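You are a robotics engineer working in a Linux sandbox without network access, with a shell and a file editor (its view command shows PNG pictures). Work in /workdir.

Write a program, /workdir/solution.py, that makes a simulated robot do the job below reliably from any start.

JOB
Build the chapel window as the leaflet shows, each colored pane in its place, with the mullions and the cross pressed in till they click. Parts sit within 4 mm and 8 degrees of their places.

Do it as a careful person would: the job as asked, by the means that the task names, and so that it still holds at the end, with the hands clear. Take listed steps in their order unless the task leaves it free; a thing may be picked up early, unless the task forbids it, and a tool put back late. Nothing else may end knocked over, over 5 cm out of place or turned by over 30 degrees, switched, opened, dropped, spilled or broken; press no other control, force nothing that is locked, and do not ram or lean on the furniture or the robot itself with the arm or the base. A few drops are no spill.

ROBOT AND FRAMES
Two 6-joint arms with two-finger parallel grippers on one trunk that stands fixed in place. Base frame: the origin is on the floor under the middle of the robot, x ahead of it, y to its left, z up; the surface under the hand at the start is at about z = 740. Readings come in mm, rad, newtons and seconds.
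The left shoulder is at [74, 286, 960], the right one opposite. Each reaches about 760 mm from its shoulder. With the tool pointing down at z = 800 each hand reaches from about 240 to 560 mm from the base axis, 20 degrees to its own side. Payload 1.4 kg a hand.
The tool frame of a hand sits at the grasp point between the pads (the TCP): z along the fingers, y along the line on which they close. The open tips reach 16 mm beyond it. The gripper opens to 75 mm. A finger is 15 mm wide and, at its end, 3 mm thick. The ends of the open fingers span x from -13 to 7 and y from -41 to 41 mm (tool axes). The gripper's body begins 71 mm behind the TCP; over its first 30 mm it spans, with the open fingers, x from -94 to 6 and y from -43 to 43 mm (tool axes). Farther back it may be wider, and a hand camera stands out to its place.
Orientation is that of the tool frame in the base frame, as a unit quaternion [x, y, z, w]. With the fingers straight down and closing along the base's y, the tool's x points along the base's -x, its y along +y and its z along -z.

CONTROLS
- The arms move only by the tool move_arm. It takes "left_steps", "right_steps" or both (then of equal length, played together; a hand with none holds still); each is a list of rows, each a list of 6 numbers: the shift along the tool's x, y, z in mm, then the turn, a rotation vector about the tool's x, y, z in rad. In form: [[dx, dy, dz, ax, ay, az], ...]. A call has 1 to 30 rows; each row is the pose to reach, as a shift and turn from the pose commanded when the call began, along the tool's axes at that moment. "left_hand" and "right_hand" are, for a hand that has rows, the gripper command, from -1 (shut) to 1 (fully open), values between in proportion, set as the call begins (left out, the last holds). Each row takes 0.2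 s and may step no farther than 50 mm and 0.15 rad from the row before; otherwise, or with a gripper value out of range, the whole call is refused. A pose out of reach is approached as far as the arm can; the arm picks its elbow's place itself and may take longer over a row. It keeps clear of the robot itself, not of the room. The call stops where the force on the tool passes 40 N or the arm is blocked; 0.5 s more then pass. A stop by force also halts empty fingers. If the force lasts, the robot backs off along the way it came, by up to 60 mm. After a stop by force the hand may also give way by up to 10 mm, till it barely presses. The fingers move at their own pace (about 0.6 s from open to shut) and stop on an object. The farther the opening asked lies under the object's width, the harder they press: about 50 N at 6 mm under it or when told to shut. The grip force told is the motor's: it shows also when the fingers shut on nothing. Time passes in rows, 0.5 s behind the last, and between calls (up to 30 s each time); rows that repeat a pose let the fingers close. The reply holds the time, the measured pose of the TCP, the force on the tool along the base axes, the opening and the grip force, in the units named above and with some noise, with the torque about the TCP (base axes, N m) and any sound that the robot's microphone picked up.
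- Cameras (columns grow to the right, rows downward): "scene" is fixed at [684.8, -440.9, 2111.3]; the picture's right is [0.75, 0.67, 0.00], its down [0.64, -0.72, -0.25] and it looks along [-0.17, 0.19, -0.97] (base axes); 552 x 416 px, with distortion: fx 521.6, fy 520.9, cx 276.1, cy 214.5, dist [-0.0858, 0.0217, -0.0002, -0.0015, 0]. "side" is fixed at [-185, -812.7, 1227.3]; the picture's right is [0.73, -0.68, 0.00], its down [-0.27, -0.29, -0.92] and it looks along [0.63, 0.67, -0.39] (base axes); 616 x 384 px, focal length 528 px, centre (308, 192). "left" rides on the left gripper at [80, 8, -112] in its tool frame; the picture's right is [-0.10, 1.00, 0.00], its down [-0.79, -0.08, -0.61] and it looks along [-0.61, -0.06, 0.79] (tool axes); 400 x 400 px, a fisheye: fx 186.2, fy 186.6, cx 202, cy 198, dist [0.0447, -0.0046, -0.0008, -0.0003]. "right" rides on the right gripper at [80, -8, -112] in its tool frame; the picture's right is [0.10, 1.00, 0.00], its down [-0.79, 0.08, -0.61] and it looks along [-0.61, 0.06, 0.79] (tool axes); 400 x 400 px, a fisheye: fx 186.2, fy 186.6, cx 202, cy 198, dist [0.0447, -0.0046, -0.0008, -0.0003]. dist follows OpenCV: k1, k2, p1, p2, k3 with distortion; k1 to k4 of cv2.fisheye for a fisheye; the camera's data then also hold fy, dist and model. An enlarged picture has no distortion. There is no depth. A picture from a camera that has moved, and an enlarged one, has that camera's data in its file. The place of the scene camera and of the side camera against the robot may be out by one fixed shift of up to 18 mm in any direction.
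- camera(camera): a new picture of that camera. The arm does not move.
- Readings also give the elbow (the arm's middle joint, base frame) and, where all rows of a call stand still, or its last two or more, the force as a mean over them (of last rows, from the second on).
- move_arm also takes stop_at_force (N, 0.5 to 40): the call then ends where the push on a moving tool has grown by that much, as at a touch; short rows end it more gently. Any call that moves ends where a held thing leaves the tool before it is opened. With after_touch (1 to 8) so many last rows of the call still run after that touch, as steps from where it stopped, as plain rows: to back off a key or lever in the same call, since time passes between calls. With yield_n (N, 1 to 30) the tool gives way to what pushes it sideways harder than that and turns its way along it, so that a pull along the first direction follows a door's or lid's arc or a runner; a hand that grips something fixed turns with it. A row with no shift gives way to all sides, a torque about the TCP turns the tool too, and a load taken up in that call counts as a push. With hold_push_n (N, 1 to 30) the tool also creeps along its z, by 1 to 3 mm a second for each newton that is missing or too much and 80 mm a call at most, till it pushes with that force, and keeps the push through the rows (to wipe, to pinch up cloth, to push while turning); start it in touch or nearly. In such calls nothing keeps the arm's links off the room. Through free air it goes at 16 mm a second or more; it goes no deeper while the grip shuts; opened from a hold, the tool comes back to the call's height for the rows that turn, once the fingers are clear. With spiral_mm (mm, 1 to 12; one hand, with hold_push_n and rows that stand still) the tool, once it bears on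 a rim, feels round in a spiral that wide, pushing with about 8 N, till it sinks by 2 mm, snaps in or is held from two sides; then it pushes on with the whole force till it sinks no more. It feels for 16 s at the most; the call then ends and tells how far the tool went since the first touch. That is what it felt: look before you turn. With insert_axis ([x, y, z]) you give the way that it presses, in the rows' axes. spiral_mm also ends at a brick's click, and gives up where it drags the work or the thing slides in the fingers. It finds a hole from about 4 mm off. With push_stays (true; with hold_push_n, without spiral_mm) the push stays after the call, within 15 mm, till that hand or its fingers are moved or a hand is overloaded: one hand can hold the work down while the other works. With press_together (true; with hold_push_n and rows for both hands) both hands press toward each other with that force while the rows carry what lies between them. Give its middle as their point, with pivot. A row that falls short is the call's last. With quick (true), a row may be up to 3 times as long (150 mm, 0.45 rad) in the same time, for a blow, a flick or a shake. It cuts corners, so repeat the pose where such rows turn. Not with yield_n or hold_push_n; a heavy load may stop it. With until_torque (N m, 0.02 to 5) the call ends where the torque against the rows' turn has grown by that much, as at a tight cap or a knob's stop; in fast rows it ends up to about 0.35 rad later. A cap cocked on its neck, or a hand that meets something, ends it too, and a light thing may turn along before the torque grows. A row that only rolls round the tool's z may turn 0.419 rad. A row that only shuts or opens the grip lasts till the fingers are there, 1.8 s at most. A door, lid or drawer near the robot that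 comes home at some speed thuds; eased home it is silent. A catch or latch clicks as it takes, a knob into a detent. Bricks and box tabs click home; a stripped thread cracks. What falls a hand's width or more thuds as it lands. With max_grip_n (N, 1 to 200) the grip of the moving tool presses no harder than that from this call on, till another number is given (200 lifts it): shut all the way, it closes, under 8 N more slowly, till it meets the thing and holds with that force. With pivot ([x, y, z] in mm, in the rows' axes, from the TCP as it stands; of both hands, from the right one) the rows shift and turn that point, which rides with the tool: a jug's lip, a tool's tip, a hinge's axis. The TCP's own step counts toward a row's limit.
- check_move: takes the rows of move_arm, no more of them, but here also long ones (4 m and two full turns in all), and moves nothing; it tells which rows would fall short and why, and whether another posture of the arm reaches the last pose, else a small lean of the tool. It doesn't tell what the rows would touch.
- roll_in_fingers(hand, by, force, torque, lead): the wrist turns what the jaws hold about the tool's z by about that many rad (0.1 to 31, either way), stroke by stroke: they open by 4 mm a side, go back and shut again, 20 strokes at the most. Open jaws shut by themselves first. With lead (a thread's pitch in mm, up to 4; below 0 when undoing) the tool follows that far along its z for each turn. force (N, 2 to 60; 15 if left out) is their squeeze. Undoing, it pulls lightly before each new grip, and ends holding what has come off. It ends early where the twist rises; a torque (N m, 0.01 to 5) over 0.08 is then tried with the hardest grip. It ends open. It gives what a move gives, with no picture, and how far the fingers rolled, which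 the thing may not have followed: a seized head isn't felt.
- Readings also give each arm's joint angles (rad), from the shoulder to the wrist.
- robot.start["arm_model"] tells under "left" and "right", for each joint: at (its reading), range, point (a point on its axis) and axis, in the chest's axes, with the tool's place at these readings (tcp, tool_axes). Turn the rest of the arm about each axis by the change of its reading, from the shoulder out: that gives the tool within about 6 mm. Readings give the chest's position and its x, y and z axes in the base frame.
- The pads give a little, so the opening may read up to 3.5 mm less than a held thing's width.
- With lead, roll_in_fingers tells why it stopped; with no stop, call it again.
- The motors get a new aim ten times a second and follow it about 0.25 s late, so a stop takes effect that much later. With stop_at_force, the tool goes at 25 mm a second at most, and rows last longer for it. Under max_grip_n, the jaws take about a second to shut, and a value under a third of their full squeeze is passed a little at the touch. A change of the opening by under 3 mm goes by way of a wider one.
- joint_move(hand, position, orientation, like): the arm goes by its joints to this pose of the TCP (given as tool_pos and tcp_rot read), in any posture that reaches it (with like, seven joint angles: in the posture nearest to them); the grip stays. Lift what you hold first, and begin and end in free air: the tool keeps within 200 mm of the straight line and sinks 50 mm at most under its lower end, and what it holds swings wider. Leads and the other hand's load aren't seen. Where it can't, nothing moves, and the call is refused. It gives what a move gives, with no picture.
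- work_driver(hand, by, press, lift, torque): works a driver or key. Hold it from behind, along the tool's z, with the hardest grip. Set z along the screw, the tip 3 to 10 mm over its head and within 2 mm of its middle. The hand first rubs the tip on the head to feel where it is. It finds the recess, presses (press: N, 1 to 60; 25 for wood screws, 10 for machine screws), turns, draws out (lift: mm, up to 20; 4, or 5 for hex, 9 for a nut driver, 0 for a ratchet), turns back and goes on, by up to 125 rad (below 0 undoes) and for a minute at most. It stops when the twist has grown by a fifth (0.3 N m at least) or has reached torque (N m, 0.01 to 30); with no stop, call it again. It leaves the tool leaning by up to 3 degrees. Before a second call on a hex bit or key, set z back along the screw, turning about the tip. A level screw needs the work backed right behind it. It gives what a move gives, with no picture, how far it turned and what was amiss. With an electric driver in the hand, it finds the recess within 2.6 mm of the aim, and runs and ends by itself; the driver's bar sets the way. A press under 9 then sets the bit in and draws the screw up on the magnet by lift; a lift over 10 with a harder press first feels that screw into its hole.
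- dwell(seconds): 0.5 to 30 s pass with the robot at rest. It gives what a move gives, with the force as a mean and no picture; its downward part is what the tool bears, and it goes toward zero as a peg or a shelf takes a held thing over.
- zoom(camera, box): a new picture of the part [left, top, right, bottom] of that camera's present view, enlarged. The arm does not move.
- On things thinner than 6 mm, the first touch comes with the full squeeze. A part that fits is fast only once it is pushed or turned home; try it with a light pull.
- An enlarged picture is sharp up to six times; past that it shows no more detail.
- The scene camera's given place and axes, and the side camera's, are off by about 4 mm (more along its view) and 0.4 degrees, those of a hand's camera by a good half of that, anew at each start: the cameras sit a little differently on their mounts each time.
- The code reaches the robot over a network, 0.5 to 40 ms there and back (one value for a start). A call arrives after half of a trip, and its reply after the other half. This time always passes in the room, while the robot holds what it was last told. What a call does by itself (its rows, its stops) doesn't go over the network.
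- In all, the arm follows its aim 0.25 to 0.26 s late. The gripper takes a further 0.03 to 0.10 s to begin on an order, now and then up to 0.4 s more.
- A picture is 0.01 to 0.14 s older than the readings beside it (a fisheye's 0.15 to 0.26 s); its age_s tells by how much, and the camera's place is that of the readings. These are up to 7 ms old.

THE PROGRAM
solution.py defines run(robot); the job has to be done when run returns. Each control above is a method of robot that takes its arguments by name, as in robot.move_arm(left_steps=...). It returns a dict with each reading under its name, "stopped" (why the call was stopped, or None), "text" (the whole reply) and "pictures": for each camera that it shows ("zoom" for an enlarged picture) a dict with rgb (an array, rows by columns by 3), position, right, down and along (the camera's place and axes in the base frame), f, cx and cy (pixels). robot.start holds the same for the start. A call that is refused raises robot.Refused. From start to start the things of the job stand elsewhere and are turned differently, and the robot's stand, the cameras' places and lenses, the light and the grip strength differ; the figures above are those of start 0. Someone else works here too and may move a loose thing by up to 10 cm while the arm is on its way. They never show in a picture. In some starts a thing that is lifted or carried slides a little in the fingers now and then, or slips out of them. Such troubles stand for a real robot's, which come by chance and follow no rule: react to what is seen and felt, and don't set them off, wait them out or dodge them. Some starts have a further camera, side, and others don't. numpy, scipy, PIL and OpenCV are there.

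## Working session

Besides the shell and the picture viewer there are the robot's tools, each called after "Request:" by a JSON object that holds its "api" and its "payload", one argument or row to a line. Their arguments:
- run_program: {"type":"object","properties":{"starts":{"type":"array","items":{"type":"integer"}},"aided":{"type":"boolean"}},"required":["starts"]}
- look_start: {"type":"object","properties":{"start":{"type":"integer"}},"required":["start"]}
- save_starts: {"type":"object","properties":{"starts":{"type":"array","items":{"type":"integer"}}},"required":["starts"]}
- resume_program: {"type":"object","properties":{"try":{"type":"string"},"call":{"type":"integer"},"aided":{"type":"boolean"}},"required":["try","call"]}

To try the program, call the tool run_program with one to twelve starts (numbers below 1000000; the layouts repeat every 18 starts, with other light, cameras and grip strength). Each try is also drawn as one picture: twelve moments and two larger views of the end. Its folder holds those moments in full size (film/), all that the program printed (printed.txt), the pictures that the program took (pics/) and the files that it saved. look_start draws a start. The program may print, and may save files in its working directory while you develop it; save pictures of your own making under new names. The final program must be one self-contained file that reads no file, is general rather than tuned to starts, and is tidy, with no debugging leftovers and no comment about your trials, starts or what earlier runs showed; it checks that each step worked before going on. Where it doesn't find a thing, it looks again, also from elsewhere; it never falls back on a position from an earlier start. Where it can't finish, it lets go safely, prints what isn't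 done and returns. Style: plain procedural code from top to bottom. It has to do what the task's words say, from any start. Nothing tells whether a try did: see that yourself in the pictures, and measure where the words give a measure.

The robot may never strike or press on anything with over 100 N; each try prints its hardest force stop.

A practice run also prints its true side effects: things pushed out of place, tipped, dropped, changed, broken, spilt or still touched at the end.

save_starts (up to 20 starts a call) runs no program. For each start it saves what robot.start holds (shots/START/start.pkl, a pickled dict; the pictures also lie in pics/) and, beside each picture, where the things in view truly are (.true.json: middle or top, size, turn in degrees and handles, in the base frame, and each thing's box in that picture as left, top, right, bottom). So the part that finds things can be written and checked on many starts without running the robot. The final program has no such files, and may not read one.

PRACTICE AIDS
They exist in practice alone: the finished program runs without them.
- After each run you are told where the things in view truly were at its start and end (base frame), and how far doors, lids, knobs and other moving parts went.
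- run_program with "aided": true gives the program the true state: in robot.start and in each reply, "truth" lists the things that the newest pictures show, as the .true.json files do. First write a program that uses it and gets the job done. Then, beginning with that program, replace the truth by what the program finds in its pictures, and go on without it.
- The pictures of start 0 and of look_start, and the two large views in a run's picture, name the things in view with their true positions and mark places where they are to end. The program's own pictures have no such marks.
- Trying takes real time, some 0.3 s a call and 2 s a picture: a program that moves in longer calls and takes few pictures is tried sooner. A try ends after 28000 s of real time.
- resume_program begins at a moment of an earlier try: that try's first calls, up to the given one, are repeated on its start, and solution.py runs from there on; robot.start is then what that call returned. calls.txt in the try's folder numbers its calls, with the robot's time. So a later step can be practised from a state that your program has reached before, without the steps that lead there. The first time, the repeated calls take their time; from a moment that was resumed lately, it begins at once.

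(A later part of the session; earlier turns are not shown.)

```bash
cd /workdir && cat src/p6_look.py; cat hooks.py; cat drop.py; cat off.py; cat build.py ed.py
```

```text
# ---------------------------------------------------------------- keeping track of things and arms

def doubt(key, spread):
    """Grow the uncertainty of an arm's joint offsets or of a thing's pose."""
    if key not in belief.slots:
        belief.slots[key] = len(belief.cover) + np.arange(6)
        belief.cover = np.pad(belief.cover, (0, 6))
    rows = belief.slots[key]
    belief.cover[rows, rows] += np.square(spread)


def group(base):
    """A thing and all that stands on it."""
    return [name for name, thing in things.items() if thing["base"] == base]


def picture(arm):
    view = make_view(arm.hand, arm.robot.camera(camera=arm.hand)["pictures"][arm.hand])
    view["pose"] = arm.tool @ arm.mount
    return view


def close_up(arm, view, points):
    """An enlarged picture of the part of a hand's view that holds the points."""
    pixels = project(view, points)
    half = np.clip(np.ptp(pixels, axis=0).max() / 2 + 8, 34, 120)
    middle = np.clip((pixels.min(0) + pixels.max(0)) / 2, half + 20, 380 - half)
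    box = np.r_[middle - half, middle + half].tolist()
    zoom = make_view(arm.hand, arm.robot.zoom(camera=arm.hand, box=box)["pictures"]["zoom"])
    zoom["pose"] = view["pose"]
    return zoom


def sight(arm, base, views, turns=(0.0,), enough=0.5):
    """Fit a group to a hand's pictures, and share the correction between the things and the arms."""
    names, before, centre = group(base), things[base]["pose"], things[base]["pose"][:3, 3]
    doubt(arm.hand, [0.001] * 6)
    slopes = np.zeros((6, len(belief.cover)))
    slopes[:, belief.slots[base]] = np.eye(6)
    slopes[:, belief.slots[arm.hand]] = -jacobian(arm.hand, arm.joints, centre)
    expected = slopes @ belief.cover @ slopes.T + np.diag([0.5] * 3 + [0.001] * 3) ** 2
    fits = []
    for angle in turns:
        flip = before @ turn(Z, angle) @ inverse(before)
        move_things(names, flip)
        fits.append((*fit(names, views, centre, np.linalg.cholesky(expected)), flip))
        move_things(names, inverse(flip))
    move, found, left, flip = max(fits, key=lambda result: result[1])
    if found < enough:
        return False
    move_things(names, flip)
    seen_from = inverse(move @ things[base]["pose"]) @ arm.tool
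    gain = belief.cover @ slopes.T @ inverse(expected)
    change = gain @ step_between(shift(*centre), move @ shift(*centre))
    belief.cover += gain @ (left @ left.T - expected) @ gain.T
    for key, rows in belief.slots.items():
        if key in arms:
            arms[key].offset = arms[key].offset + change[rows]
        elif group(key):
            move_things(group(key), correction(change[rows], things[key]["pose"][:3, 3]))
    exact = joints_for(arm.hand, things[base]["pose"] @ seen_from) - arm.read
    arm.offset = exact if abs(exact - arm.offset).max() < 0.03 else arm.offset
    follow_arm(arm)
    for view in views:
        view["pose"] = arm.tool @ arm.mount
    return True


def refit(name, views, frame, spreads, enough=0.4):
    """Fit one part alone, free to shift and turn in a frame; a wider spread has to fit clearly better."""
    axes, best, most = np.kron(np.eye(2), frame[:3, :3]), None, 0.0
    for spread, margin in zip(spreads, (0.0, 0.04, 0.12)):
        if most + margin < 1:
            move, found, _ = fit([name], views, frame[:3, 3], axes * spread)
            if found > max(enough, most + margin):
                best = move
            most = max(most, found)
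    if best is not None:
        move_things([name], best)
    return best is not None


def find_mount(arm, view):
    """Correct the camera's place on the hand by where it sees the fingers."""
    names = [arm.hand + " finger+", arm.hand + " finger-"]
    move, found, _ = fit(names, [view], arm.tool[:3, 3], np.eye(6)[:, :3] * 2.5)
    if found > 0.5:
        arm.mount = inverse(move @ arm.tool) @ arm.tool @ arm.mount


# ---------------------------------------------------------------- finding the things

def rider(shape_name, pose):
    return {"shape": shape_name, "pose": pose}


KIT = {
    "plinth": {},
    "pane rack": {f"pane {k + 1}": rider("tinted pane", shift(x, y, RACK_FLOOR)) for k, (x, y) in enumerate(PANE_SLOTS)},
    "mullion rack": {f"mullion {k + 1}": rider("mullion", shift(x, y, RACK_FLOOR)) for k, (x, y) in enumerate(RACK_SOCKETS)},
    "gable": {},
    "holder": {"cross": rider("cross", shift(z=RACK_FLOOR))},
    "light 1": {},
    "light 2": {},
}
RACKS = ("plinth", "pane rack", "mullion rack", "holder")
NOWHERE = shift(z=-500)
LOOK_ALIKE_TURNS = {"plinth": (0, np.pi), "holder": (0, np.pi / 2)}


def places_for(base, view, count):
    """Where a picture may show a thing with what stands on it, leaving out places that are taken."""
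    back = inverse(things[base]["pose"])
    members = [rider(things[name]["shape"], back @ things[name]["pose"]) for name in group(base)]
    yaws = [0.0] if kind_of(base) == "light" else np.arange(0, 180, 15 if base == "holder" else 5) * DEG
    places = [pose for _, pose in likely_places(view, members, yaws, count + 4)]
    return [pose for pose in places if gaps(apply(pose, [(0, 0, 12)]), 0, [base, *SIDE])[0] > 5][:count]


def set_down(base, pose):
    """Believe a group to stand at a pose, and forget what was known of its place."""
    move_things(group(base), pose @ inverse(things[base]["pose"]))
    doubt(base, [0] * 6)
    belief.cover[belief.slots[base]] = belief.cover[:, belief.slots[base]] = 0


def scene_view():
    """A picture from above, with the camera's place set right by the things that are known."""
    view = make_view("scene", arms["left"].robot.camera(camera="scene")["pictures"]["scene"])
    names = [name for base in RACKS if base not in belief.lost for name in group(base)]
    if names:
        move, found, _ = fit(names, [view], np.array([*TABLE_MIDDLE, TABLE]), np.diag([10, 10, 8, 0.005, 0.005, 0.01]))
        view["pose"] = inverse(move) @ view["pose"] if found > 0.4 else view["pose"]
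    return view


def look_over(point, distance=290, swing=0.0, slant=15 * DEG):
    """Take a picture of a point with the hand that gets there best."""
    views = [(*viewpoint(arm, point, distance, swing, slant), arm) for arm in arms.values() if not arm.held]
    joints, cost, arm = min(views, key=lambda view: view[1] + abs(point[1] - 300 * SIDE[view[2].hand]) / 300)
    if not np.isfinite(cost):
        raise Trouble("no hand gets a view of the place")
    travel(arm, joints)
    return arm, picture(arm)


def confirm(base):
    """Check from near by that a thing is about where it is believed to be."""
    doubt(base, [10, 10, 0, 0, 0, 0 if kind_of(base) == "light" else 0.06 + 0.15 * (base == "holder")])
    for swing in (0.0, 0.7):
        arm, view = look_over(things[base]["pose"][:3, 3] + [0, 0, 30], swing=swing)
        if sight(arm, base, [view], LOOK_ALIKE_TURNS.get(base, (0,))):
            return True
    return False


def search_views(near):
    """Pictures of the table: from above with the arms parked, and then from the hands."""
    for arm in arms.values():
        travel(arm, PARKED)
    yield scene_view()
    points = [np.array([x, y, TABLE]) for x in (330, 560) for y in (-330, -110, 110, 330)]
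    for point in sorted(points, key=lambda point: length(point - near)):
        yield look_over(point, 330)[1]


def search_rack(base):
    """Look for a thing that stands upright, but not where it was believed to."""
    tried, believed = [], things[base]["pose"]
    for view in search_views(believed[:3, 3]):
        for pose in places_for(base, view, 2):
            if sum(length(pose[:3, 3] - other) < 25 for other in tried) < 2:
                tried.append(pose[:3, 3])
                set_down(base, pose)
                if confirm(base):
                    return
                set_down(base, believed)
    raise Trouble(f"the {base} was not found", base)


def middle_of(name):
    points = SHAPES[things[name]["shape"]]["points"]
    return apply(things[name]["pose"], [(points.min(0) + points.max(0)) / 2])[0]


def outline_of(name):
    return apply(things[name]["pose"], SHAPES[things[name]["shape"]]["points"])


def best_pose(name, poses, views, spread):
    """Fit a part from several poses and keep the best; gives the share of its outline that was found."""
    fits = []
    for pose in poses:
        things[name]["pose"] = pose
        move, found, _ = fit([name], views, middle_of(name), np.diag(spread), search=False)
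        fits.append((found, move @ pose))
    found, things[name]["pose"] = max(fits, key=lambda result: result[0])
    return found


def bed_down(name):
    """Level a part that lies about flat, and let it rest on what is just under it."""
    pose, middle = things[name]["pose"], middle_of(name)
    axis = abs(pose[2, :3]).argmax()
    tilt = np.cross(pose[:3, axis] * np.sign(pose[2, axis]), [0, 0, 1])
    level = length(tilt) < 0.08
    move_things([name], correction(np.r_[0, 0, 0, tilt * level], middle))
    gap = gaps(outline_of(name), 0, [name, *SIDE]).min()
    set_down(name, shift(z=-gap * (abs(gap) < 10)) @ things[name]["pose"])
    doubt(name, [3, 3, 0, 0, 0, 0.03] if level else [3, 3, 1, 0.03, 0.03, 0.03])


def look_near(point, swing, slant=15 * DEG):
    """A picture of a point from near by, with the hand's place set right by the racks round about."""
    arm, view = look_over(point, 240, swing, slant)
    for base in RACKS:
        if length((things[base]["pose"][:3, 3] - point)[:2]) < 250 and base not in belief.lost:
            sight(arm, base, [view])
    return arm, view


def pin_down(name, arm, view, swing):
    """Tell from close-ups of its ends which way up a part lies, and check its pose from another side."""
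    heights = SHAPES[things[name]["shape"]]["points"][:, 2]
    ends = [close_up(arm, view, outline_of(name)[heights == z]) for z in (heights.min(), heights.max())]
    half = shift(z=heights.max() / 2)
    turns = half @ (FACES[:2, None] @ turn(Z, np.array([0, np.pi / 2]))).reshape(-1, 4, 4) @ inverse(half)
    if best_pose(name, things[name]["pose"] @ turns, ends, [2, 2, 5, 0.05, 0.05, 0.05]) < 0.55:
        return False
    bed_down(name)
    arm, view = look_over(middle_of(name), 240, swing + 0.7, 35 * DEG)
    return sight(arm, name, [view, close_up(arm, view, outline_of(name))], enough=0.55)


def still_there(name):
    """Look for a part about where it is believed to be: it may have shifted, or stick askew."""
    arm, view = look_near(middle_of(name), 0.0, 30 * DEG)
    return (refit(name, [view], shift(*middle_of(name)), [(6, 6, 6, 0.1, 0.1, 0.1)], 0.55)
            and pin_down(name, arm, view, 0.0))


def locate(name, point, swing):
    """Look near a point for a part that may lie in any way."""
    shape_name = things[name]["shape"]
    arm, view = look_near(point, swing)
    for pixels in stray_patches(view, SHAPES[shape_name]["solids"][0]["paint"], point)[:2]:
        things[name]["pose"], middle = NOWHERE, pixels.mean(0)
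        zoom = close_up(arm, view, at_height(view, middle + 1.5 * (pixels - middle), 0))
        poses = likely_poses(zoom, shape_name, project(zoom, at_height(view, [middle], 0))[0])
        if best_pose(name, poses[:16], [zoom], [5, 5, 10, 0.15, 0.15, 0.1]) > 0.55:
            return pin_down(name, arm, view, swing)
    return False


def search_part(name):
    """Look for a part that has fallen or was moved: where it last was, and then wherever its paint shows."""
    things[name]["base"], last, tried = name, belief.worked_at, []
    if things[name]["pose"][2, 3] > 0:
        last = belief.worked_at = np.r_[middle_of(name)[:2], TABLE + 15]
        if still_there(name):
            return
    things[name]["pose"] = NOWHERE
    for view in search_views(last):
        patches = stray_patches(view, SHAPES[things[name]["shape"]]["solids"][0]["paint"], last)
        for point in [at_height(view, [pixels.mean(0)], 15)[0] for pixels in patches[:2]] + [last] * (not tried):
            visits = sum(length(point - other) < 40 for other in tried)
            tried.append(point)
            if visits < 3 and locate(name, point, (0.0, -0.7, 0.5)[visits]):
                return
            things[name]["pose"] = NOWHERE
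    raise Trouble(f"{name} was not found", name)


def find_stands(view):
    """The leaflet's stand, and one that turns its back on the robot, rise behind the kit."""
    for name, facing in (("leaflet stand", -90), ("other stand", 90)):
        taken = [thing["pose"][:3, 3] for thing in things.values() if thing["shape"] == "stand"]
        yaws, fits = (facing + np.arange(-24, 25, 4)) * DEG, []
        for _, pose in likely_places(view, [rider("stand", np.eye(4))], yaws, 4, (755, 50), (195, 650), 8.0):
            if all(length(pose[:3, 3] - other) > 300 for other in taken):
                things[name] = {"shape": "stand", "pose": pose, "base": name}
                move, found, _ = fit([name], [view], pose[:3, 3], np.eye(6)[:, [0, 1, 5]] * [25, 25, 0.06])
                fits.append((found, move @ pose))
        if fits:
            things[name]["pose"] = max(fits, key=lambda result: result[0])[1]


def name_panes():
    """Tell by its paint which pane stands in each slot of the rack."""
    paints, names = [paint for row in PANE_ROWS for paint in row], list(KIT["pane rack"])
    probes = [(x, 0, z) for x in range(-22, 23, 4) for z in (28, 33, 38)]
    match = np.zeros((len(paints), len(names)))
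    for count, swing in enumerate((0.0, 0.7, -0.7)):
        arm, view = look_over(things["pane rack"]["pose"][:3, 3] + [0, 0, 30], swing=swing)
        if not sight(arm, "pane rack", [view]):
            raise Trouble("the pane rack is not where it was", "pane rack")
        pixels = np.array([project(view, apply(things[name]["pose"], probes)) for name in names])
        match += np.array([sample(paint_map(view, paint), pixels).mean(1) for paint in paints])
        chosen = linear_sum_assignment(-match)
        if np.sort(match[chosen])[1] > 0.35 * (count + 1):
            break
    for k, slot in zip(*chosen):
        things[names[slot]]["shape"] = paints[k] + " pane"


def wake(robot):
    """Set up the models of the arms, and of their cameras."""
    for hand in SIDE:
        arms[hand] = make_arm(robot, hand)
        doubt(hand, [0.02, 0.02, 0.02, 0.04, 0.04, 0.04])
    things["shelf"] = {"shape": "shelf", "pose": np.eye(4), "base": "shelf"}
    note(robot.start)
    for arm in arms.values():
        view = make_view(arm.hand, robot.start["pictures"][arm.hand])
        learn_cast(view)
        find_mount(arm, view)


def survey():
    """Find the kit: roughly from above, with the arms parked, and then from near by."""
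    for arm in arms.values():
        travel(arm, PARKED)
    view = scene_view()
    learn_cast(view)
    find_stands(view)
    for base, riders in KIT.items():
        things[base] = {"shape": base.rstrip(" 12"), "pose": np.eye(4), "base": base}
        things.update({name: dict(part, base=base) for name, part in riders.items()})
        set_down(base, NOWHERE)
        for pose in places_for(base, view, 1):
< truncated lines 333-372 >
...r.get('stopped'))
            for key in r:
                if 'out of reach' in key: say('   !!',key,r[key])
            DEV.last=r;return r
        return f
def checkpoint():
    A={h:{a:b for a,b in vars(x).items() if a!='robot'} for h,x in arms.items()}
    pickle.dump((state(),vars(belief),A,dict(casts),DEV.calls,[p.part for p in STEPS]),open('ck%04d.pkl'%DEV.calls,'wb'))
def resume(robot,path):
    st,b,A,c,DEV.calls,parts=pickle.load(open(path,'rb'));things.update(st);vars(belief).update(b);casts.update(c)
    for h in A: arms[h]=SimpleNamespace(robot=robot,**A[h])
    for p,n in zip(STEPS,parts): p.part=n
_settle=settle;_drive=drive
def settle(arm,goal,tip,*a,**k):
    DEV.goal=(goal,tip);DEV.trail=[]
    try: return _settle(arm,goal,tip,*a,**k)
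    finally: DEV.goal=None;say('    settle',a[:2],' '.join(DEV.trail))
def drive(arm,*a,**k):
    _drive(arm,*a,**k)
    if getattr(DEV,'goal',None):
        g,t=DEV.goal;d=apply(arm.tool,[t])[0]-apply(g,[t])[0]
        DEV.trail.append('(%.1f %.1f %.1f|%.1f)'%(*d,length(step_between(g,arm.tool)[3:])/DEG))
def tell(robot,cam='scene',keys=('mull','gable')):
    r=robot.camera(camera=cam)
    return ' | '.join('%s %s z%.0f-%.0f y%.0f t%d'%(t['name'][-12:],np.round(t['centre']).astype(int).tolist(),*t['foot_top_z'],t['yaw'],t['tilt']) for t in r.get('truth') or [] if any(k in t['name'] for k in keys))
def wrap(name,before=None,after=None):
    f=globals()[name]
    def g(*a,**k):
        if before: before(*a,**k)
        r=f(*a,**k)
        if after: after(r,*a,**k)
        return r
    globals()[name]=g
def where(arm):
    if not arm.held or not getattr(DEV,'place',None): return ''
    d=inverse(place_pose(DEV.place,DEV.place.entry))@things[arm.held]['pose']
    return '%s tilt %.1f F%s'%(d[:3,3].round(1),np.arccos(min(1,abs(d[2,2])))/DEG,arm.force)
def snapshot(tag):
    for cam in ('scene','left','right'):
        p=DEV.robot.r.camera(camera=cam)['pictures'][cam];DEV.calls+=1;cv2.imwrite('tr_%s_%s.png'%(tag,cam),p['rgb'][:,:,::-1])
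wrap('take_step',lambda *a:checkpoint())
wrap('grab',lambda m:say('=====',m.name,things[m.name]['shape'],'->',m.place.on or m.place.pose[:2,3].round(),m.arm.hand,m.grip[1],'tilt %.0f'%(np.arccos(-m.grasp[2,2])/DEG),'cost %.2f'%m.cost),
     lambda r,m:say('closed',m.arm.opening,step_between(m.grasp,inverse(m.arm.grip))[:3]))
wrap('put',lambda arm,p:setattr(DEV,'place',p),lambda r,arm,p:(setattr(DEV,'place',None),say('PUT',p.part,'latched',belief.latched)))
wrap('dip',lambda arm,*a:say('over',where(arm)),lambda r,arm,*a:say('dip',a[2],where(arm)))
wrap('let_go',lambda arm,*a:say('let go',where(arm)))
wrap('press_home',None,lambda r,arm,c:say('pressed',where(arm),arm.force,belief.latched,'of',c))
wrap('is_seated',None,lambda r,arm,n:say('seated',n,r))
wrap('confirm',None,lambda r,b:say('confirm',b,r,things[b]['pose'][:3,3].round(),'%.0f'%(heading(things[b]['pose'])/DEG)))
_sight=sight
def sight(arm,base,views,*a,**k):
    o=arm.offset.copy();T=arm.tool;P=things[base]['pose'];r=_sight(arm,base,views,*a,**k)
    with open('sights.pkl','ab') as f: pickle.dump(dict(call=DEV.calls,hand=arm.hand,base=base,ok=r,n=len(views),held=arm.held,aim=arm.aim,read=arm.read,before=o,after=arm.offset,P0=P,P1=things[base]['pose'],sag=arm.sag),f)
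    if r and len(views)>1: say('   look',(inverse(things[base]['pose'])@arm.tool-inverse(P)@T)[:3,3].round(1),where(arm))
    return r
wrap('loosest_mullion',None,lambda r:say('loosest',r.part,[(p.part[-1],(top_of(p.part)-apply(place_pose(p),[(0,0,149)])[0]).round(1)) for p in MULLION_STEPS if p.part],tell(DEV.robot,keys=('mull',))))
wrap('locate',None,lambda r,n,p,s:say('locate',n,p.round(),r,middle_of(n).round(),things[n]['pose'][2,:3]))
def _trouble(t):
    say('TROUBLE',t,'| missing',t.missing,[(a.held,a.opening) for a in arms.values()]);snapshot('%04d'%DEV.calls)
    say('   truth',tell(DEV.robot,keys=('pane','mull','gable','light','plinth','cross')))
wrap('recover',_trouble)
_run=run;_wake=wake;FROM=None
def wake(robot):
    if FROM: resume(robot,'/workdir/runs/%s/ck%04d.pkl'%FROM)
    else: _wake(robot)
def run(robot):
    import traceback
    DEV.robot=Spy(robot)
    try: _run(DEV.robot)
    except BaseException: say(traceback.format_exc())
    say('END latched',belief.latched,'filled',sum(bool(p.part) for p in STEPS),'t',DEV.last.get('t'))
    pickle.dump({'state':state(),'truth':{k:v[-6:] for k,v in DEV.truth.items()}},open('end.pkl','wb'))
DEV.inject=False;DEV.target=None
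_drive2=drive
def drive(arm,path,*a,**k):
    if DEV.inject and arm.held and getattr(DEV,'place',None) and len(path)>6:
        DEV.inject=False;n=max(1,int(len(path)*DEV.rng.uniform(0.0,0.75)))
        _drive2(arm,path[:n],*a,**k);say('DROP',arm.held,middle_of(arm.held).round())
        set_fingers(arm,arm.width+12);raise Trouble('injected drop')
    return _drive2(arm,path,*a,**k)
_loose=loose_parts
def loose_parts(s):
    r=_loose(s);return [DEV.target] if DEV.target in r and not DEV.wide else r
DEV.wide=False
_way=in_the_way
_let=let_go
def let_go(arm,place):
    n=arm.held;_let(arm,place)
    if any(place is p for p in STEPS) and not place.on: place.part=n
def truth_near(name):
    key=kind_of(name) if kind_of(name)!='pane' else things[name]['shape']
    T=[t for t in DEV.robot.camera(camera='scene').get('truth') or [] if key in t['name']]
    return ' | '.join('%s z%.0f-%.0f y%.0f t%d'%(np.round(t['centre']).astype(int).tolist(),*t['foot_top_z'],t['yaw'],t['tilt']) for t in T)
wrap('search_part',None,lambda r,n:say('FOUND',n,middle_of(n).round(),things[n]['pose'][2,:3],'%.0f'%(heading(things[n]['pose'])/DEG),'TRUTH',truth_near(n)))
wrap('still_there',None,lambda r,n:say('still there',n,r))
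def recover_quiet(t):
    say('TROUBLE',t,'| missing',t.missing)
    if 'inject' in str(t): DEV.robot.dwell(seconds=1)
    snapshot('%04d'%DEV.calls)
def _run(robot):
    wake(robot);survey();say('lost',belief.lost)
    while belief.lost: take_step(0)
    name_panes();DEV.rng=np.random.default_rng(int(things['plinth']['pose'][0,3]))
    real=list(STEPS);STEPS[:]=[]
    panes=list(DEV.rng.permutation([n for n in things if n.startswith('pane ') and n!='pane rack']))
    jobs=[('light 1',real[0]),(str(panes[0]),None),('mullion 1',real[2]),('cross',None),(str(panes[1]),None),('mullion 4',real[5]),('gable',None),(str(panes[2]),None),('mullion 2',real[3])]
    for name,place in jobs:
        if time.time()-DEV.t0>3000: break
        DEV.target=name;DEV.inject=True
        if place is None:
            spots=free_spots(name);spots.sort(key=lambda s:length(s.pose[:2,3]-things['plinth']['pose'][:2,3]+[100,0]))
            place=next((s for s in spots[:40] if direct_move(name,s).cost<2),spots[0])
        STEPS.append(place);trouble=None;failures=0;say('JOB',name,things[name]['shape'])
        for _ in range(9):
            try:
                if trouble: recover(trouble)
                trouble=None
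                if place.part or failures>3: break
                take_step(failures)
            except (Trouble,robot.Refused) as e:
                trouble=e if isinstance(e,Trouble) else Trouble(str(e));failures+=1
        say('RESULT',name,bool(place.part),truth_near(name))
        if not place.part:
            STEPS.pop();belief.lost.clear()
            for arm in arms.values():
                if arm.held:
                    try: set_aside(arm)
                    except Trouble: set_fingers(arm,75);things[arm.held].update(base=arm.held,pose=NOWHERE);arm.held=None
        belief.latched=catches_due()
import os;os.environ["OPENBLAS_NUM_THREADS"]="1"
# offline helpers: exec after lib
import pickle,glob,time,sys
import build
exec(build.text())
import kin
from mont import mont
from lay import layout
np.set_printoptions(precision=3,suppress=True,linewidth=200)
def load(run): return pickle.load(open(glob.glob(f'/workdir/runs/{run}/log.pkl')[0],'rb'))
def startof(s): return pickle.load(open(f'/workdir/shots/{s}/start.pkl','rb'))
def tp(t): return shift(*t['centre'][:2],t['foot_top_z'][0])@turn(Z,t['yaw']*DEG)
def world(s):
    things.clear();L=layout(s);g=lambda n:[t for t in L if n in t['name']]
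    things['plinth']={'shape':'plinth','pose':tp(g('plinth')[0])}
    things['gable']={'shape':'gable','pose':tp(g('gable')[0])}
    for i,t in enumerate(g('light')): things[f'light{i}']={'shape':'light','pose':tp(t)}
    for i,t in enumerate(g('pane')): things[f'pane{i}']={'shape':t['name'],'pose':tp(t)}
    things['pane rack']={'shape':'pane rack','pose':tp(g('white')[0])@shift(z=-6)}
    m=sorted(g('mull'),key=lambda t:-t['centre'][1]);a,b=np.array(m[0]['centre']),np.array(m[2]['centre'])
    R=on_table(*(a+(b-a)*.75)[:2],np.arctan2(*(b-a)[1::-1]))
    things['mullion rack']={'shape':'mullion rack','pose':R}
    for i,(x,y) in enumerate(RACK_SOCKETS): things[f'mullion{i}']={'shape':'mullion','pose':R@shift(x,y,6)}
    for c,p in startof(s)['pictures'].items(): learn_cast(make_view(c,p))
def hand(p):
    for k in [k for k in things if k.startswith(('finger','palm'))]: del things[k]
    if p['cam'] in SIDE:
        T=kin.read(p['r'],p['cam']);o=p['r'][p['cam']+'_opening']/2
        things['finger+']={'shape':'finger+','pose':T@shift(y=o)};things['finger-']={'shape':'finger-','pose':T@shift(y=-o)};things['palm']={'shape':'palm','pose':T}
def overlay(view,names,k=2,box=None):
    im=cv2.resize(view['rgb'].astype(np.uint8)[:,:,::-1],None,fx=k,fy=k,interpolation=cv2.INTER_CUBIC)
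    e=visible_edges(view,names,900)
    if len(e['at']):
        u=project(view,e['at']);o,c=edge_offsets(view,e,u,2)
        for p,oo,cc,cr,sc in zip(u,o,c,e['crease'],e['scale']):
            good=cc>.3 and abs(oo)<.4+2*np.hypot(.3,.15*sc)
            cv2.circle(im,tuple(int(round(((x+.5)*k-.5)*8)) for x in p),7,((255,255,0) if good else (255,0,255)) if cr else ((0,255,0) if good else (0,0,255)),-1,cv2.LINE_AA,3)
    if box is not None: im=im[int(max(0,box[1])*k):int(box[3]*k),int(max(0,box[0])*k):int(box[2]*k)]
    return im
def dims(kind,make,par,groups,iters=4,free=None,verbose=True,extra=True):
    """groups: list of (state dict of things, names, views, spread). refines par (dict) and the poses."""
    keys=[k for k in par if free is None or k in free];bias=np.zeros(3)
    for it in range(iters):
        SHAPES[kind]=make(**par);base=SHAPES[kind]['edges']['at'];SHAPES[kind]['edges']['index']=np.arange(len(base))
        for s in SHAPES.values():
            if s is not SHAPES[kind]: s['edges']['index']=-np.ones(len(s['edges']['at']),int)
        dP=[]
        for k in keys:
            E0=SHAPES[kind]['edges'];E1=make(**{**par,k:par[k]+2e-3})['edges']
            key=lambda E:np.c_[E['at'],(E['first']+E['second'])*.3]
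            from scipy.spatial import cKDTree
            dd,ii=cKDTree(key(E1)).query(key(E0));dP.append((E1['at'][ii]-base)/2e-3*(dd<.02)[:,None])
        dP=np.stack(dP,-1);n=len(keys)+3;H=np.eye(n)*0.3;g=np.zeros(n);F=[];R=[]
        if not extra: H[-3:,-3:]+=np.eye(3)*1e9
        for st,names,views,spread in groups:
            things.clear();things.update(st);casts.update(views[0].get('casts',{}))
            c=things[names[0]]['pose'][:3,3]
            D,f,_=fit(names,views,c,spread,False);move_things(names,D);F.append(f)
            A=[];b=[]
            for v in views:
              for nm in names:
                e=visible_edges(v,[nm])
                if len(e['at'])<3: continue
                u,J=pixel_slopes(v,e['at'],c);o,cl=edge_offsets(v,e,u,4 if it<iters-2 else 2)
                Jn=np.einsum('ni,nia->na',e['normal'],J)
                Jp=np.einsum('na,ab,nbk->nk',Jn[:,:3],things[nm]['pose'][:3,:3],dP[e['index']])*(e['index']>=0)[:,None]
                con=(sample(v['rgb'],(u+2*e['normal'])[None])-sample(v['rgb'],(u-2*e['normal'])[None]))[0].mean(-1)
                Jx=np.c_[e['normal'],np.tanh(con/40)]
                noise=np.hypot(.3,.1*e['scale']);r=o-Jx@bias
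                w=np.sqrt(cl*np.where(e['crease'],.3,1)*min(1,60/len(u))/noise**2/(1+(r/((4 if it<iters-2 else 2)*noise))**2)**2)
                A.append(np.c_[Jp,Jx,Jn@spread]*w[:,None]);b.append(r*w);R+=list(r[cl>.5])
            if not A: continue
            A=np.vstack(A);b=np.concatenate(b);M=A.T@A;y=A.T@b
            K=M[:n,n:]@np.linalg.inv(M[n:,n:]+np.eye(spread.shape[1]))
            H+=M[:n,:n]-K@M[n:,:n];g+=y[:n]-K@y[n:]
        d=np.linalg.solve(H,g);sd=np.sqrt(np.diag(np.linalg.inv(H)))
        for k,x in zip(keys,d): par[k]+=x
        bias+=d[-3:]
        if verbose: print('found %.2f mad %.2f'%(np.mean(F),np.median(np.abs(R))),' '.join('%s=%.2f(%.2f)'%(k,par[k],s) for k,s in zip(keys,sd)),'bias',bias)
    SHAPES[kind]=make(**par)
    for s in SHAPES.values(): s['edges'].pop('index',None)
    return par
def state(): return {k:dict(v) for k,v in things.items()}
def cast_from(P):
    for cam in {p['cam'] for p in P}:
        C=[]
        for p in [p for p in P if p['cam']==cam and (p.get('model'))][:5]:
            learn_cast(make_view(cam,p));C.append(casts[cam])
        C=[c for c in C if c.any()]
        if C: casts[cam]=np.median(C,0)
WIDE=np.diag([8,8,8,.05,.05,.05])
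def aligned(run,s,names,select=lambda p:True):
    """groups of pictures with the world moved onto them"""
    P=load(run)['pics'];world(s);cast_from(P);W=state();G=[]
    for i,p in enumerate(P):
        if p['cam'] not in SIDE: continue
        v=make_view(p['cam'],p);v['casts']=dict(casts);v['p']=p;v['i']=i
        if not p.get('model'):
            if G and G[-1][2][0]['i']+len(G[-1][2])==i: G[-1][2].append(v)
            continue
        if not select(p): continue
        things.clear();things.update({k:dict(t) for k,t in W.items()});hand(p);T=kin.read(p['r'],p['cam'])
        D,f,S=fit(names,[v],T[:3,3]-T[:3,2]*100,WIDE);move_things(list(W),D);v['found']=f
        if f>.45: G.append((state(),names,[v],WIDE))
    return G
def fits(run):
    d=glob.glob(f'/workdir/runs/{run}')[0];F={}
    with open(d+'/fits.pkl','rb') as f:
        while True:
            try: r=pickle.load(f)
            except EOFError: break
            r['dir']=d;F[r['n']]=r
    return F
def restore(r,moved=True):
    things.clear();things.update({k:dict(t) for k,t in r['state'].items()});casts.update(r['casts'])
    if moved: move_things(r['names'],r['result'][0])
    return [dict(v,maps={},casts=r['casts'],rgb=cv2.imread(r['dir']+'/view%03d.png'%v['id'])[:,:,::-1].astype(np.float32)) for v in r['views']]
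import glob,sys
def text(): return ''.join(open(f).read() for f in sorted(glob.glob('/workdir/src/p*.py')))
if __name__=='__main__':
    open('/workdir/lib.py','w').write(text())
    if len(sys.argv)>1:
        open('/workdir/solution.py','w').write(text()+''.join('\n\n'+open(f).read() for f in sys.argv[1:] if f!='final'))
def sub(p,a,b,n=1):
    p='/workdir/'+p;s=open(p).read();assert a in s,(p,a);open(p,'w').write(s.replace(a,b) if n==0 else s.replace(a,b,n))
def between(p,a,b,new):
    p='/workdir/'+p;s=open(p).read();i=s.index(a);j=s.index(b,i) if b else len(s);open(p,'w').write(s[:i]+new+s[j:])
```

```bash
cd /workdir && tail -8 src/p6_look.py; head -36 hooks.py; cat lg2.sh lg.sh vf.py vz.py vc.py t33.py; ls runs | tail -12
```

```text
        things.update({name: dict(part, base=base) for name, part in riders.items()})
        set_down(base, NOWHERE)
        for pose in places_for(base, view, 1):
            set_down(base, pose)
    for base in KIT:
        if things[base]["pose"][2, 3] < 0 or not confirm(base):
            set_down(base, NOWHERE)
            belief.lost.append(base)
# ---- development hooks
import pickle,time,sys,os
np.set_printoptions(precision=2,suppress=True,linewidth=220)
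DEV=SimpleNamespace(pics=[],n=0,t0=time.time(),calls=0,last=None,truth={},log=open('dev.txt','w'),keep=True)
def say(*a):
    DEV.log.write('[%d %.0fs] '%(DEV.calls,time.time()-DEV.t0)+' '.join(str(x) for x in a)+'\n');DEV.log.flush()
def state(): return {k:dict(v) for k,v in things.items()}
def overlay(view,names,k=2):
    im=cv2.resize(view['rgb'].astype(np.uint8)[:,:,::-1],None,fx=k,fy=k,interpolation=cv2.INTER_CUBIC)
    e=visible_edges(view,names,900)
    if len(e['at']):
        u=project(view,e['at']);o,c=edge_offsets(view,e,u,2)
        for p,oo,cc,cr,sc in zip(u,o,c,e['crease'],e['scale']):
            good=cc>.3 and abs(oo)<.4+2*np.hypot(.3,.15*sc)
            cv2.circle(im,tuple(int(round(((x+.5)*k-.5)*8)) for x in p),7,((255,255,0) if good else (255,0,255)) if cr else ((0,255,0) if good else (0,0,255)),-1,cv2.LINE_AA,3)
    return im
_fit=fit
def fit(names,views,centre,spread,search=True):
    st=state();r=_fit(names,views,centre,spread,search);DEV.n+=1
    tw=step_between(shift(*centre),r[0]@shift(*centre))
    say('  fit#%d'%DEV.n,names[0],len(views),'found %.2f'%r[1],'move',tw[:3].round(1),(tw[3:]/DEG).round(1))
    vs=[]
    for v in views:
        if 'id' not in v:
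            v['id']=len(DEV.pics);DEV.pics.append(1);cv2.imwrite('view%03d.png'%v['id'],v['rgb'].astype(np.uint8)[:,:,::-1])
        vs.append({k:x for k,x in v.items() if k not in('rgb','maps')})
    with open('fits.pkl','ab') as f: pickle.dump(dict(n=DEV.n,names=names,views=vs,centre=centre,spread=spread,state=st,casts=dict(casts),result=r),f)
    return r
class Spy:
    def __init__(s,robot): s.r=robot;s.start=robot.start;s.Refused=robot.Refused
    def __getattr__(s,k):
        def f(**a):
            DEV.calls+=1;r=getattr(s.r,k)(**a)
            for t in r.get('truth') or []: DEV.truth.setdefault(t['name'],[]).append(t)
            if r.get('heard') or r.get('stopped'): say('   !!',k,r.get('heard'),r.get('stopped'))
            for key in r:
#!/bin/bash
for s in "$@"; do echo "--- $s"; ./lg.sh $s | sed -E 's/ cost .*//; s/ -> plinth//; s/===== //; s/PUT .* latched/L/; s/ [a-z]+ pane//; s/ mullion (left|right)/ \1/; s/ light (left|right)/ \1/; s/ tilt /\//' | awk '{printf "%s%s", $0, (/ L -?[0-9]|TROUBLE|END/?"\n":" ; ")}' | sed -E 's/\[([0-9]+) [0-9]+s\] +/[\1] /g' | cut -c1-330; done
#!/bin/bash
# lg.sh run [from_call to_call] : short log
f=runs/$1/dev.txt
if [ -z "$2" ]; then grep -E "=====|PUT|TROUBLE|!!|END|Error|seated.*False|confirm.*False" $f | sed -E 's/ move_arm//; s/ None$//; s/; the commanded pose is now the measured one//' | cut -c1-130
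else awk -v a=$2 -v b=$3 '{n=substr($1,2)+0; if(n>=a&&n<=b)print}' $f | grep -v "   truth" | cut -c1-${4:-170}; fi
# vf.py run n[:view] ... -> v/a.png
exec(open('off.py').read())
F=fits(sys.argv[1]);ims=[]
for a in sys.argv[2:]:
    plain=a.endswith('p');a=a.rstrip('p')
    n,k=(a+':0').split(':')[:2];r=F[int(n)];v=restore(r)[int(k)]
    im=overlay(v,r['names'],2) if not plain else v['rgb'][:,:,::-1].astype(np.uint8)
    im=cv2.resize(im,(int(im.shape[1]*620/im.shape[0]),620),interpolation=cv2.INTER_AREA if not plain else cv2.INTER_CUBIC)
    cv2.putText(im,a,(5,20),0,.7,(0,255,255),2);ims.append(im)
mont(ims,'v/a.png',min(3,len(ims)) if len(ims)!=4 else 2)
# vz.py run n:view[:x0,y0,x1,y1][p] ... crop + overlay of plinth group and fit names
exec(open('off.py').read())
F=fits(sys.argv[1]);ims=[]
for a in sys.argv[2:]:
    plain=a.endswith('p');parts=a.rstrip('p').split(':');r=F[int(parts[0])];v=restore(r)[int(parts[1])]
    k=4 if v['fisheye'] else 2
    im=overlay(v,r['names'],k) if not plain else cv2.resize(v['rgb'][:,:,::-1].astype(np.uint8),None,fx=k,fy=k,interpolation=cv2.INTER_CUBIC)
    if len(parts)>2:
        b=[int(float(x)*im.shape[0]) for x in parts[2].split(',')];im=im[b[1]:b[3],b[0]:b[2]]
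    im=cv2.resize(im,(int(im.shape[1]*620/im.shape[0]),620),interpolation=cv2.INTER_CUBIC)
    cv2.putText(im,a,(5,20),0,.6,(0,255,255),2);ims.append(im)
mont(ims,'v/a.png',min(3,len(ims)) if len(ims)!=4 else 2)
# vc.py run:n:view:name:x,y,z:halfmm ... crop round a point of a thing, with thin model lines
exec(open('off.py').read())
ims=[];C={}
for a in sys.argv[1:]:
    run,n,k,pt,half=a.split(':');F=C.setdefault(run,fits(run));r=F[int(n)];v=restore(r)[int(k)];name=r['names'][0]
    P=apply(things[name]['pose'],[eval(pt)]);u=project(v,P)[0];s=v['focal'][0]/length(P[0]-v['pose'][:3,3]);h=float(half)*s;K=310/h
    M=np.array([[K,0,310-K*u[0]],[0,K,310-K*u[1]]]);im=cv2.warpAffine(v['rgb'][:,:,::-1].astype(np.uint8),M,(620,620),flags=cv2.INTER_CUBIC)
    im=(255*(im/255.)**0.6).astype(np.uint8)
    e=visible_edges(v,r['names'],2000)
    for p in project(v,e['at']): cv2.circle(im,tuple((M@np.r_[p,1]).round().astype(int).tolist()),2,(0,255,255),-1)
    cv2.putText(im,a,(5,20),0,.6,(0,255,255),2);ims.append(im)
mont(ims,'v/a.png',3)
exec(open('off.py').read())
def fake_zoom(view,points):
    pixels=project(view,points);half=np.clip(np.ptp(pixels,axis=0).max()/2+8,34,120);mid=np.clip((pixels.min(0)+pixels.max(0))/2,half+20,380-half)
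    ax=rays(view,[mid])[0];x=unit(np.cross(view['pose'][:3,1],ax));P=view['pose'].copy();P[:3,:3]=np.c_[x,np.cross(ax,x),ax]
    z=dict(view,pose=P,maps={},fisheye=False,dist=[0.]*5,focal=np.ones(2)*200/np.tan(half/186),centre=np.array([200.,200]))
    uv=np.mgrid[0:400,0:400][::-1].reshape(2,-1).T
    z['rgb']=cv2.remap(view['rgb'],project(view,P[:3,3]+rays(z,uv)*100).reshape(400,400,2).astype(np.float32),None,cv2.INTER_CUBIC).clip(0,255);return z
ims=[]
for run,n in (('028_start21',145),('028_start18',92),('028_start28',150),('028_start28',153)):
    r=fits(run)[n];V=restore(r,False);name=r['names'][0];view=V[0];point=middle_of(name);things[name]['pose']=NOWHERE;sh=things[name]['shape']
    t=time.time();ps=stray_patches(view,SHAPES[sh]['solids'][0]['paint'],point);print(run,sh,[(len(p),p.mean(0).round()) for p in ps],'%.1fs'%(time.time()-t))
    if not ps: ims.append(np.vstack([cv2.resize(view['rgb'].astype(np.uint8)[:,:,::-1],(400,400))]*2));continue
    pixels=ps[0];zoom=fake_zoom(view,at_height(view,pixels+.5*(pixels-pixels.mean(0)),0))
    poses=likely_poses(zoom,sh,project(zoom,at_height(view,[pixels.mean(0)],0))[0]);print('  %.1fs'%(time.time()-t))
    f=best_pose(name,poses[:16],[zoom],[5,5,10,.15,.15,.1]);print('  %.1fs'%(time.time()-t),f,(inverse(things['plinth']['pose'])@np.r_[middle_of(name),1]),things[name]['pose'][2,:3])
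    ims.append(np.vstack([overlay(view,[name],1),overlay(zoom,[name],1)]))
cv2.imwrite('v/a.png',np.hstack(ims))
028_start18
028_start21
028_start24
028_start28
029_start19
029_start21
029_start26
029_start28
030_start20
030_start22
030_start25
030_start29
```

```bash
cd /workdir && grep -n -E "JOB|DROP|FOUND|RESULT|TROUBLE|locate|still" runs/030_start29/dev.txt | cut -c1-200 | head -60
```

```text
27:[34 136s] JOB light 1 light
37:[47 173s] DROP light 1 [514. 360. 831.]
38:[48 176s] TROUBLE injected drop | missing None [('light 1', 48.3), (None, 75.1)]
42:[56 188s] still there light 1 False
76:[63 213s] locate light 1 [526. 414. 755.] False [573. 166. 749.] [-0.82  0.56 -0.13]
111:[67 229s] locate light 1 [558. 127. 755.] False [688. 263. 598.] [-0.99  0.13  0.11]
145:[71 243s] locate light 1 [514. 361. 755.] False [553. 176. 763.] [-0.34 -0.08 -0.94]
178:[77 260s] locate light 1 [529. 411. 755.] False [434. 512. 878.] [ 0.54 -0.08  0.84]
213:[81 272s] locate light 1 [535. 154. 755.] False [ 529. -138.  682.] [0.09 0.46 0.88]
246:[87 291s] locate light 1 [519. 414. 755.] False [544. 223. 750.] [ 0.3   0.95 -0.05]
281:[92 308s] locate light 1 [526. 157. 755.] False [227.  79. 780.] [ 0.57 -0.76  0.31]
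316:[108 361s] locate light 1 [366. 184. 755.] False [579. 196. 739.] [-0.61 -0.09 -0.79]
349:[120 405s] locate light 1 [736. 471. 755.] False [732. 409. 734.] [ 0.41  0.05 -0.91]
385:[124 422s] locate light 1 [539.  91. 755.] False [468.  65. 766.] [ 0.27 -0.01  0.96]
420:[134 471s] locate light 1 [567.  42. 755.] False [468.  64. 759.] [ 0.03 -1.   -0.02]
454:[138 486s] locate light 1 [596. 196. 755.] False [580. 195. 778.] [ 0.85 -0.1   0.52]
488:[148 534s] locate light 1 [580. 236. 755.] False [481. 399. 768.] [-0.08  0.26 -0.96]
522:[152 552s] locate light 1 [515. 350. 755.] False [ 852. -502.  157.] [ 0.27 -0.95  0.15]
523:[152 552s] TROUBLE light 1 was not found | missing light 1 [(None, 0.0), (None, 75.1)]
558:[164 595s] locate light 1 [526. 417. 755.] False [555. 159. 756.] [-0.05 -1.   -0.04]
592:[168 610s] locate light 1 [646. 319. 755.] False [855. 434. 654.] [-0.65  0.21  0.73]
626:[172 630s] locate light 1 [514. 361. 755.] False [557. 173. 779.] [ 0.15 -0.82  0.55]
659:[178 650s] locate light 1 [527. 413. 755.] False [420. 524. 885.] [ 0.23  0.83 -0.5 ]
694:[182 667s] locate light 1 [536. 159. 755.] False [787. 246. 611.] [-0.16 -0.54 -0.83]
727:[188 696s] locate light 1 [518. 418. 755.] False [632. 313. 770.] [-0.22  0.53 -0.82]
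762:[193 717s] locate light 1 [527. 161. 755.] False [535. -44. 718.] [-0.54  0.05  0.84]
797:[199 745s] locate light 1 [538. 153. 755.] False [475. 351. 790.] [-0.31  0.92  0.25]
830:[213 797s] locate light 1 [633. 384. 755.] False [631. 324. 778.] [ 0.75 -0.03  0.66]
864:[225 845s] locate light 1 [577. 213. 755.] False [492. 397. 781.] [-0.8  -0.38  0.46]
899:[229 863s] locate light 1 [537. 239. 755.] False [512. 405. 756.] [-0.2  -0.95  0.24]
933:[239 904s] locate light 1 [596. 196. 755.] False [ 533. -309.  621.] [-0.56 -0.52  0.65]
969:[244 922s] locate light 1 [563.  42. 755.] False [463.  47. 754.] [-0.46 -0.88  0.11]
1003:[254 973s] locate light 1 [580. 237. 755.] False [495.  -2. 735.] [0.28 0.2  0.94]
1004:[254 973s] TROUBLE light 1 was not found | missing light 1 [(None, 0.0), (None, 75.1)]
1039:[266 1017s] locate light 1 [525. 417. 755.] False [561. 177. 740.] [ 0.66 -0.1  -0.74]
1078:[275 1046s] locate light 1 [647. 295. 755.] False [634. 349. 785.] [-0.42 -0.64  0.65]
1112:[279 1064s] locate light 1 [514. 361. 755.] False [557. 180. 773.] [-0.25 -0.16  0.95]
1145:[285 1087s] locate light 1 [528. 414. 755.] False [453. 517. 872.] [-0.06  0.32  0.95]
1180:[289 1105s] locate light 1 [537. 158. 755.] False [539. 226. 748.] [-0.99 -0.16  0.02]
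1213:[295 1132s] locate light 1 [518. 418. 755.] False [608. 264. 752.] [-0.04 -0.99 -0.12]
1248:[300 1152s] locate light 1 [526. 161. 755.] False [537. -62. 703.] [ 0.02 -0.26  0.96]
1283:[306 1179s] locate light 1 [534. 153. 755.] False [1071. -128.  418.] [-0.99 -0.08 -0.14]
1316:[320 1240s] locate light 1 [635. 387. 755.] False [601. 323. 807.] [0.24 0.5  0.83]
1351:[332 1286s] locate light 1 [538. 244. 755.] False [507. 405. 766.] [ 0.59 -0.4   0.7 ]
1385:[336 1303s] locate light 1 [578. 215. 755.] False [517. 407. 761.] [-0.74  0.25  0.62]
1419:[346 1348s] locate light 1 [595. 196. 755.] False [ 527. -233.  631.] [ 0.25 -0.72 -0.64]
1455:[350 1364s] locate light 1 [561.  42. 755.] False [476.  61. 753.] [ 0.41 -0.87 -0.27]
1489:[360 1407s] locate light 1 [579. 234. 755.] False [494. -85. 685.] [ 0.27 -0.41  0.87]
1523:[364 1423s] locate light 1 [514. 351. 755.] False [ 892. -535.  167.] [0.79 0.59 0.17]
1524:[364 1423s] TROUBLE light 1 was not found | missing light 1 [(None, 0.0), (None, 75.1)]
1526:[369 1433s] RESULT light 1 False [333, 219, 758] z740-776 y-120 t0 | [541, 410, 758] z740-776 y172 t0
1528:[370 1436s] JOB pane 1 purple pane
1536:[387 1478s] DROP pane 1 [ 542. -440.  780.]
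1537:[388 1480s] TROUBLE injected drop | missing None [(None, 0.0), ('pane 1', 67.7)]
1554:[410 1539s] RESULT pane 1 True [307, -240, 760] z740-780 y-20 t0 | [368, -439, 766] z746-786 y-66 t0
1555:[410 1539s] JOB mullion 1 mullion
1564:[426 1580s] DROP mullion 1 [588.  60. 855.]
1565:[427 1582s] TROUBLE injected drop | missing None [(None, 0.0), ('mullion 1', 26.9)]
1570:[438 1611s] still there mullion 1 False
1573:[445 1641s] locate mullion 1 [623.  83. 755.] False [   0.    0. -426.] [0. 0. 1.]
```

```bash
cd /workdir && sed -n 36,48p runs/030_start29/dev.txt | cut -c1-150; grep -n "fit#" runs/030_start29/dev.txt | sed -n '24,28p;40,44p;58,62p' | cut -c1-120; grep -n "fit#" runs/030_start29/dev.txt | awk -F'[][ ]+' '$2==77' | sed -n '1p;17p' | cut -c1-100
```

```text
[46 168s]   fit#23 light 1 1 found 0.74 move [-0.  -0.2  0.7] [-0.   4.9 -0. ]
[47 173s] DROP light 1 [514. 360. 831.]
[48 176s] TROUBLE injected drop | missing None [('light 1', 48.3), (None, 75.1)]
[52 180s]    truth indow plinth [403, -83, 752] z740-764 y95 t0 | ss tea light [333, 219, 758] z740-776 y-120 t0 | ss tea light [541, 410, 758] z740-7
[56 188s]   fit#24 mullion rack 1 found 0.94 move [-1.1  6.2 -2.2] [0.2 0.3 0.7]
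[56 188s]   fit#25 light 1 1 found 0.00 move [0. 0. 0.] [0. 0. 0.]
[56 188s] still there light 1 False
[59 198s]   fit#26 plinth 1 found 0.49 move [4.2 3.  0.6] [-0.   0.  -1.4]
[62 209s]   fit#27 light 1 1 found 0.00 move [0. 0. 0.] [0. 0. 0.]
[62 210s]   fit#28 light 1 1 found 0.00 move [0.2 0.1 0.4] [-0.1  0.2 -0. ]
[62 210s]   fit#29 light 1 1 found 0.01 move [-0.1 -0.   0.5] [-0.4 -0.3 -0.4]
[62 210s]   fit#30 light 1 1 found 0.00 move [0. 0. 0.] [0. 0. 0.]
[62 210s]   fit#31 light 1 1 found 0.00 move [ 0.1 -0.1  0.7] [-0.4  0.   0.6]
40:[56 188s]   fit#24 mullion rack 1 found 0.94 move [-1.1  6.2 -2.2] [0.2 0.3 0.7]
41:[56 188s]   fit#25 light 1 1 found 0.00 move [0. 0. 0.] [0. 0. 0.]
43:[59 198s]   fit#26 plinth 1 found 0.49 move [4.2 3.  0.6] [-0.   0.  -1.4]
44:[62 209s]   fit#27 light 1 1 found 0.00 move [0. 0. 0.] [0. 0. 0.]
45:[62 210s]   fit#28 light 1 1 found 0.00 move [0.2 0.1 0.4] [-0.1  0.2 -0. ]
57:[62 210s]   fit#40 light 1 1 found 0.00 move [-0.3  0.4 -0.7] [-0.3 -0.3 -0.2]
58:[62 210s]   fit#41 light 1 1 found 0.00 move [0. 0. 0.] [0. 0. 0.]
59:[62 210s]   fit#42 light 1 1 found 0.00 move [-0.2 -0.4 -0.2] [ 0.5  0.3 -0.1]
60:[63 213s]   fit#43 light 1 1 found 0.00 move [0. 0. 0.] [0. 0. 0.]
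61:[63 213s]   fit#44 light 1 1 found 0.00 move [-0.3 -0.3  0.1] [ 0.2 -0.1  0.1]
75:[63 213s]   fit#58 light 1 1 found 0.00 move [0. 0. 0.] [0. 0. 0.]
77:[65 223s]   fit#59 mullion rack 1 found 0.93 move [ 1.3 -4.2  2.7] [-0.1 -0.2 -0.3]
78:[65 223s]   fit#60 holder 1 found 0.00 move [0. 0. 0.] [0. 0. 0.]
79:[66 225s]   fit#61 light 1 1 found 0.00 move [0.4 0.1 1.6] [-0.2  0.2  0.1]
80:[66 226s]   fit#62 light 1 1 found 0.00 move [0. 0. 0.] [0. 0. 0.]
162:[77 259s]   fit#142 light 1 1 found 0.18 move [ 1.2 -0.6 -0.9] [ 1.3  1.3 -1.8]
```

```bash
cd /workdir && python3 vf.py 030_start29 25p 26p 27p 59p 61p 142p
```

```text
(no output)
```

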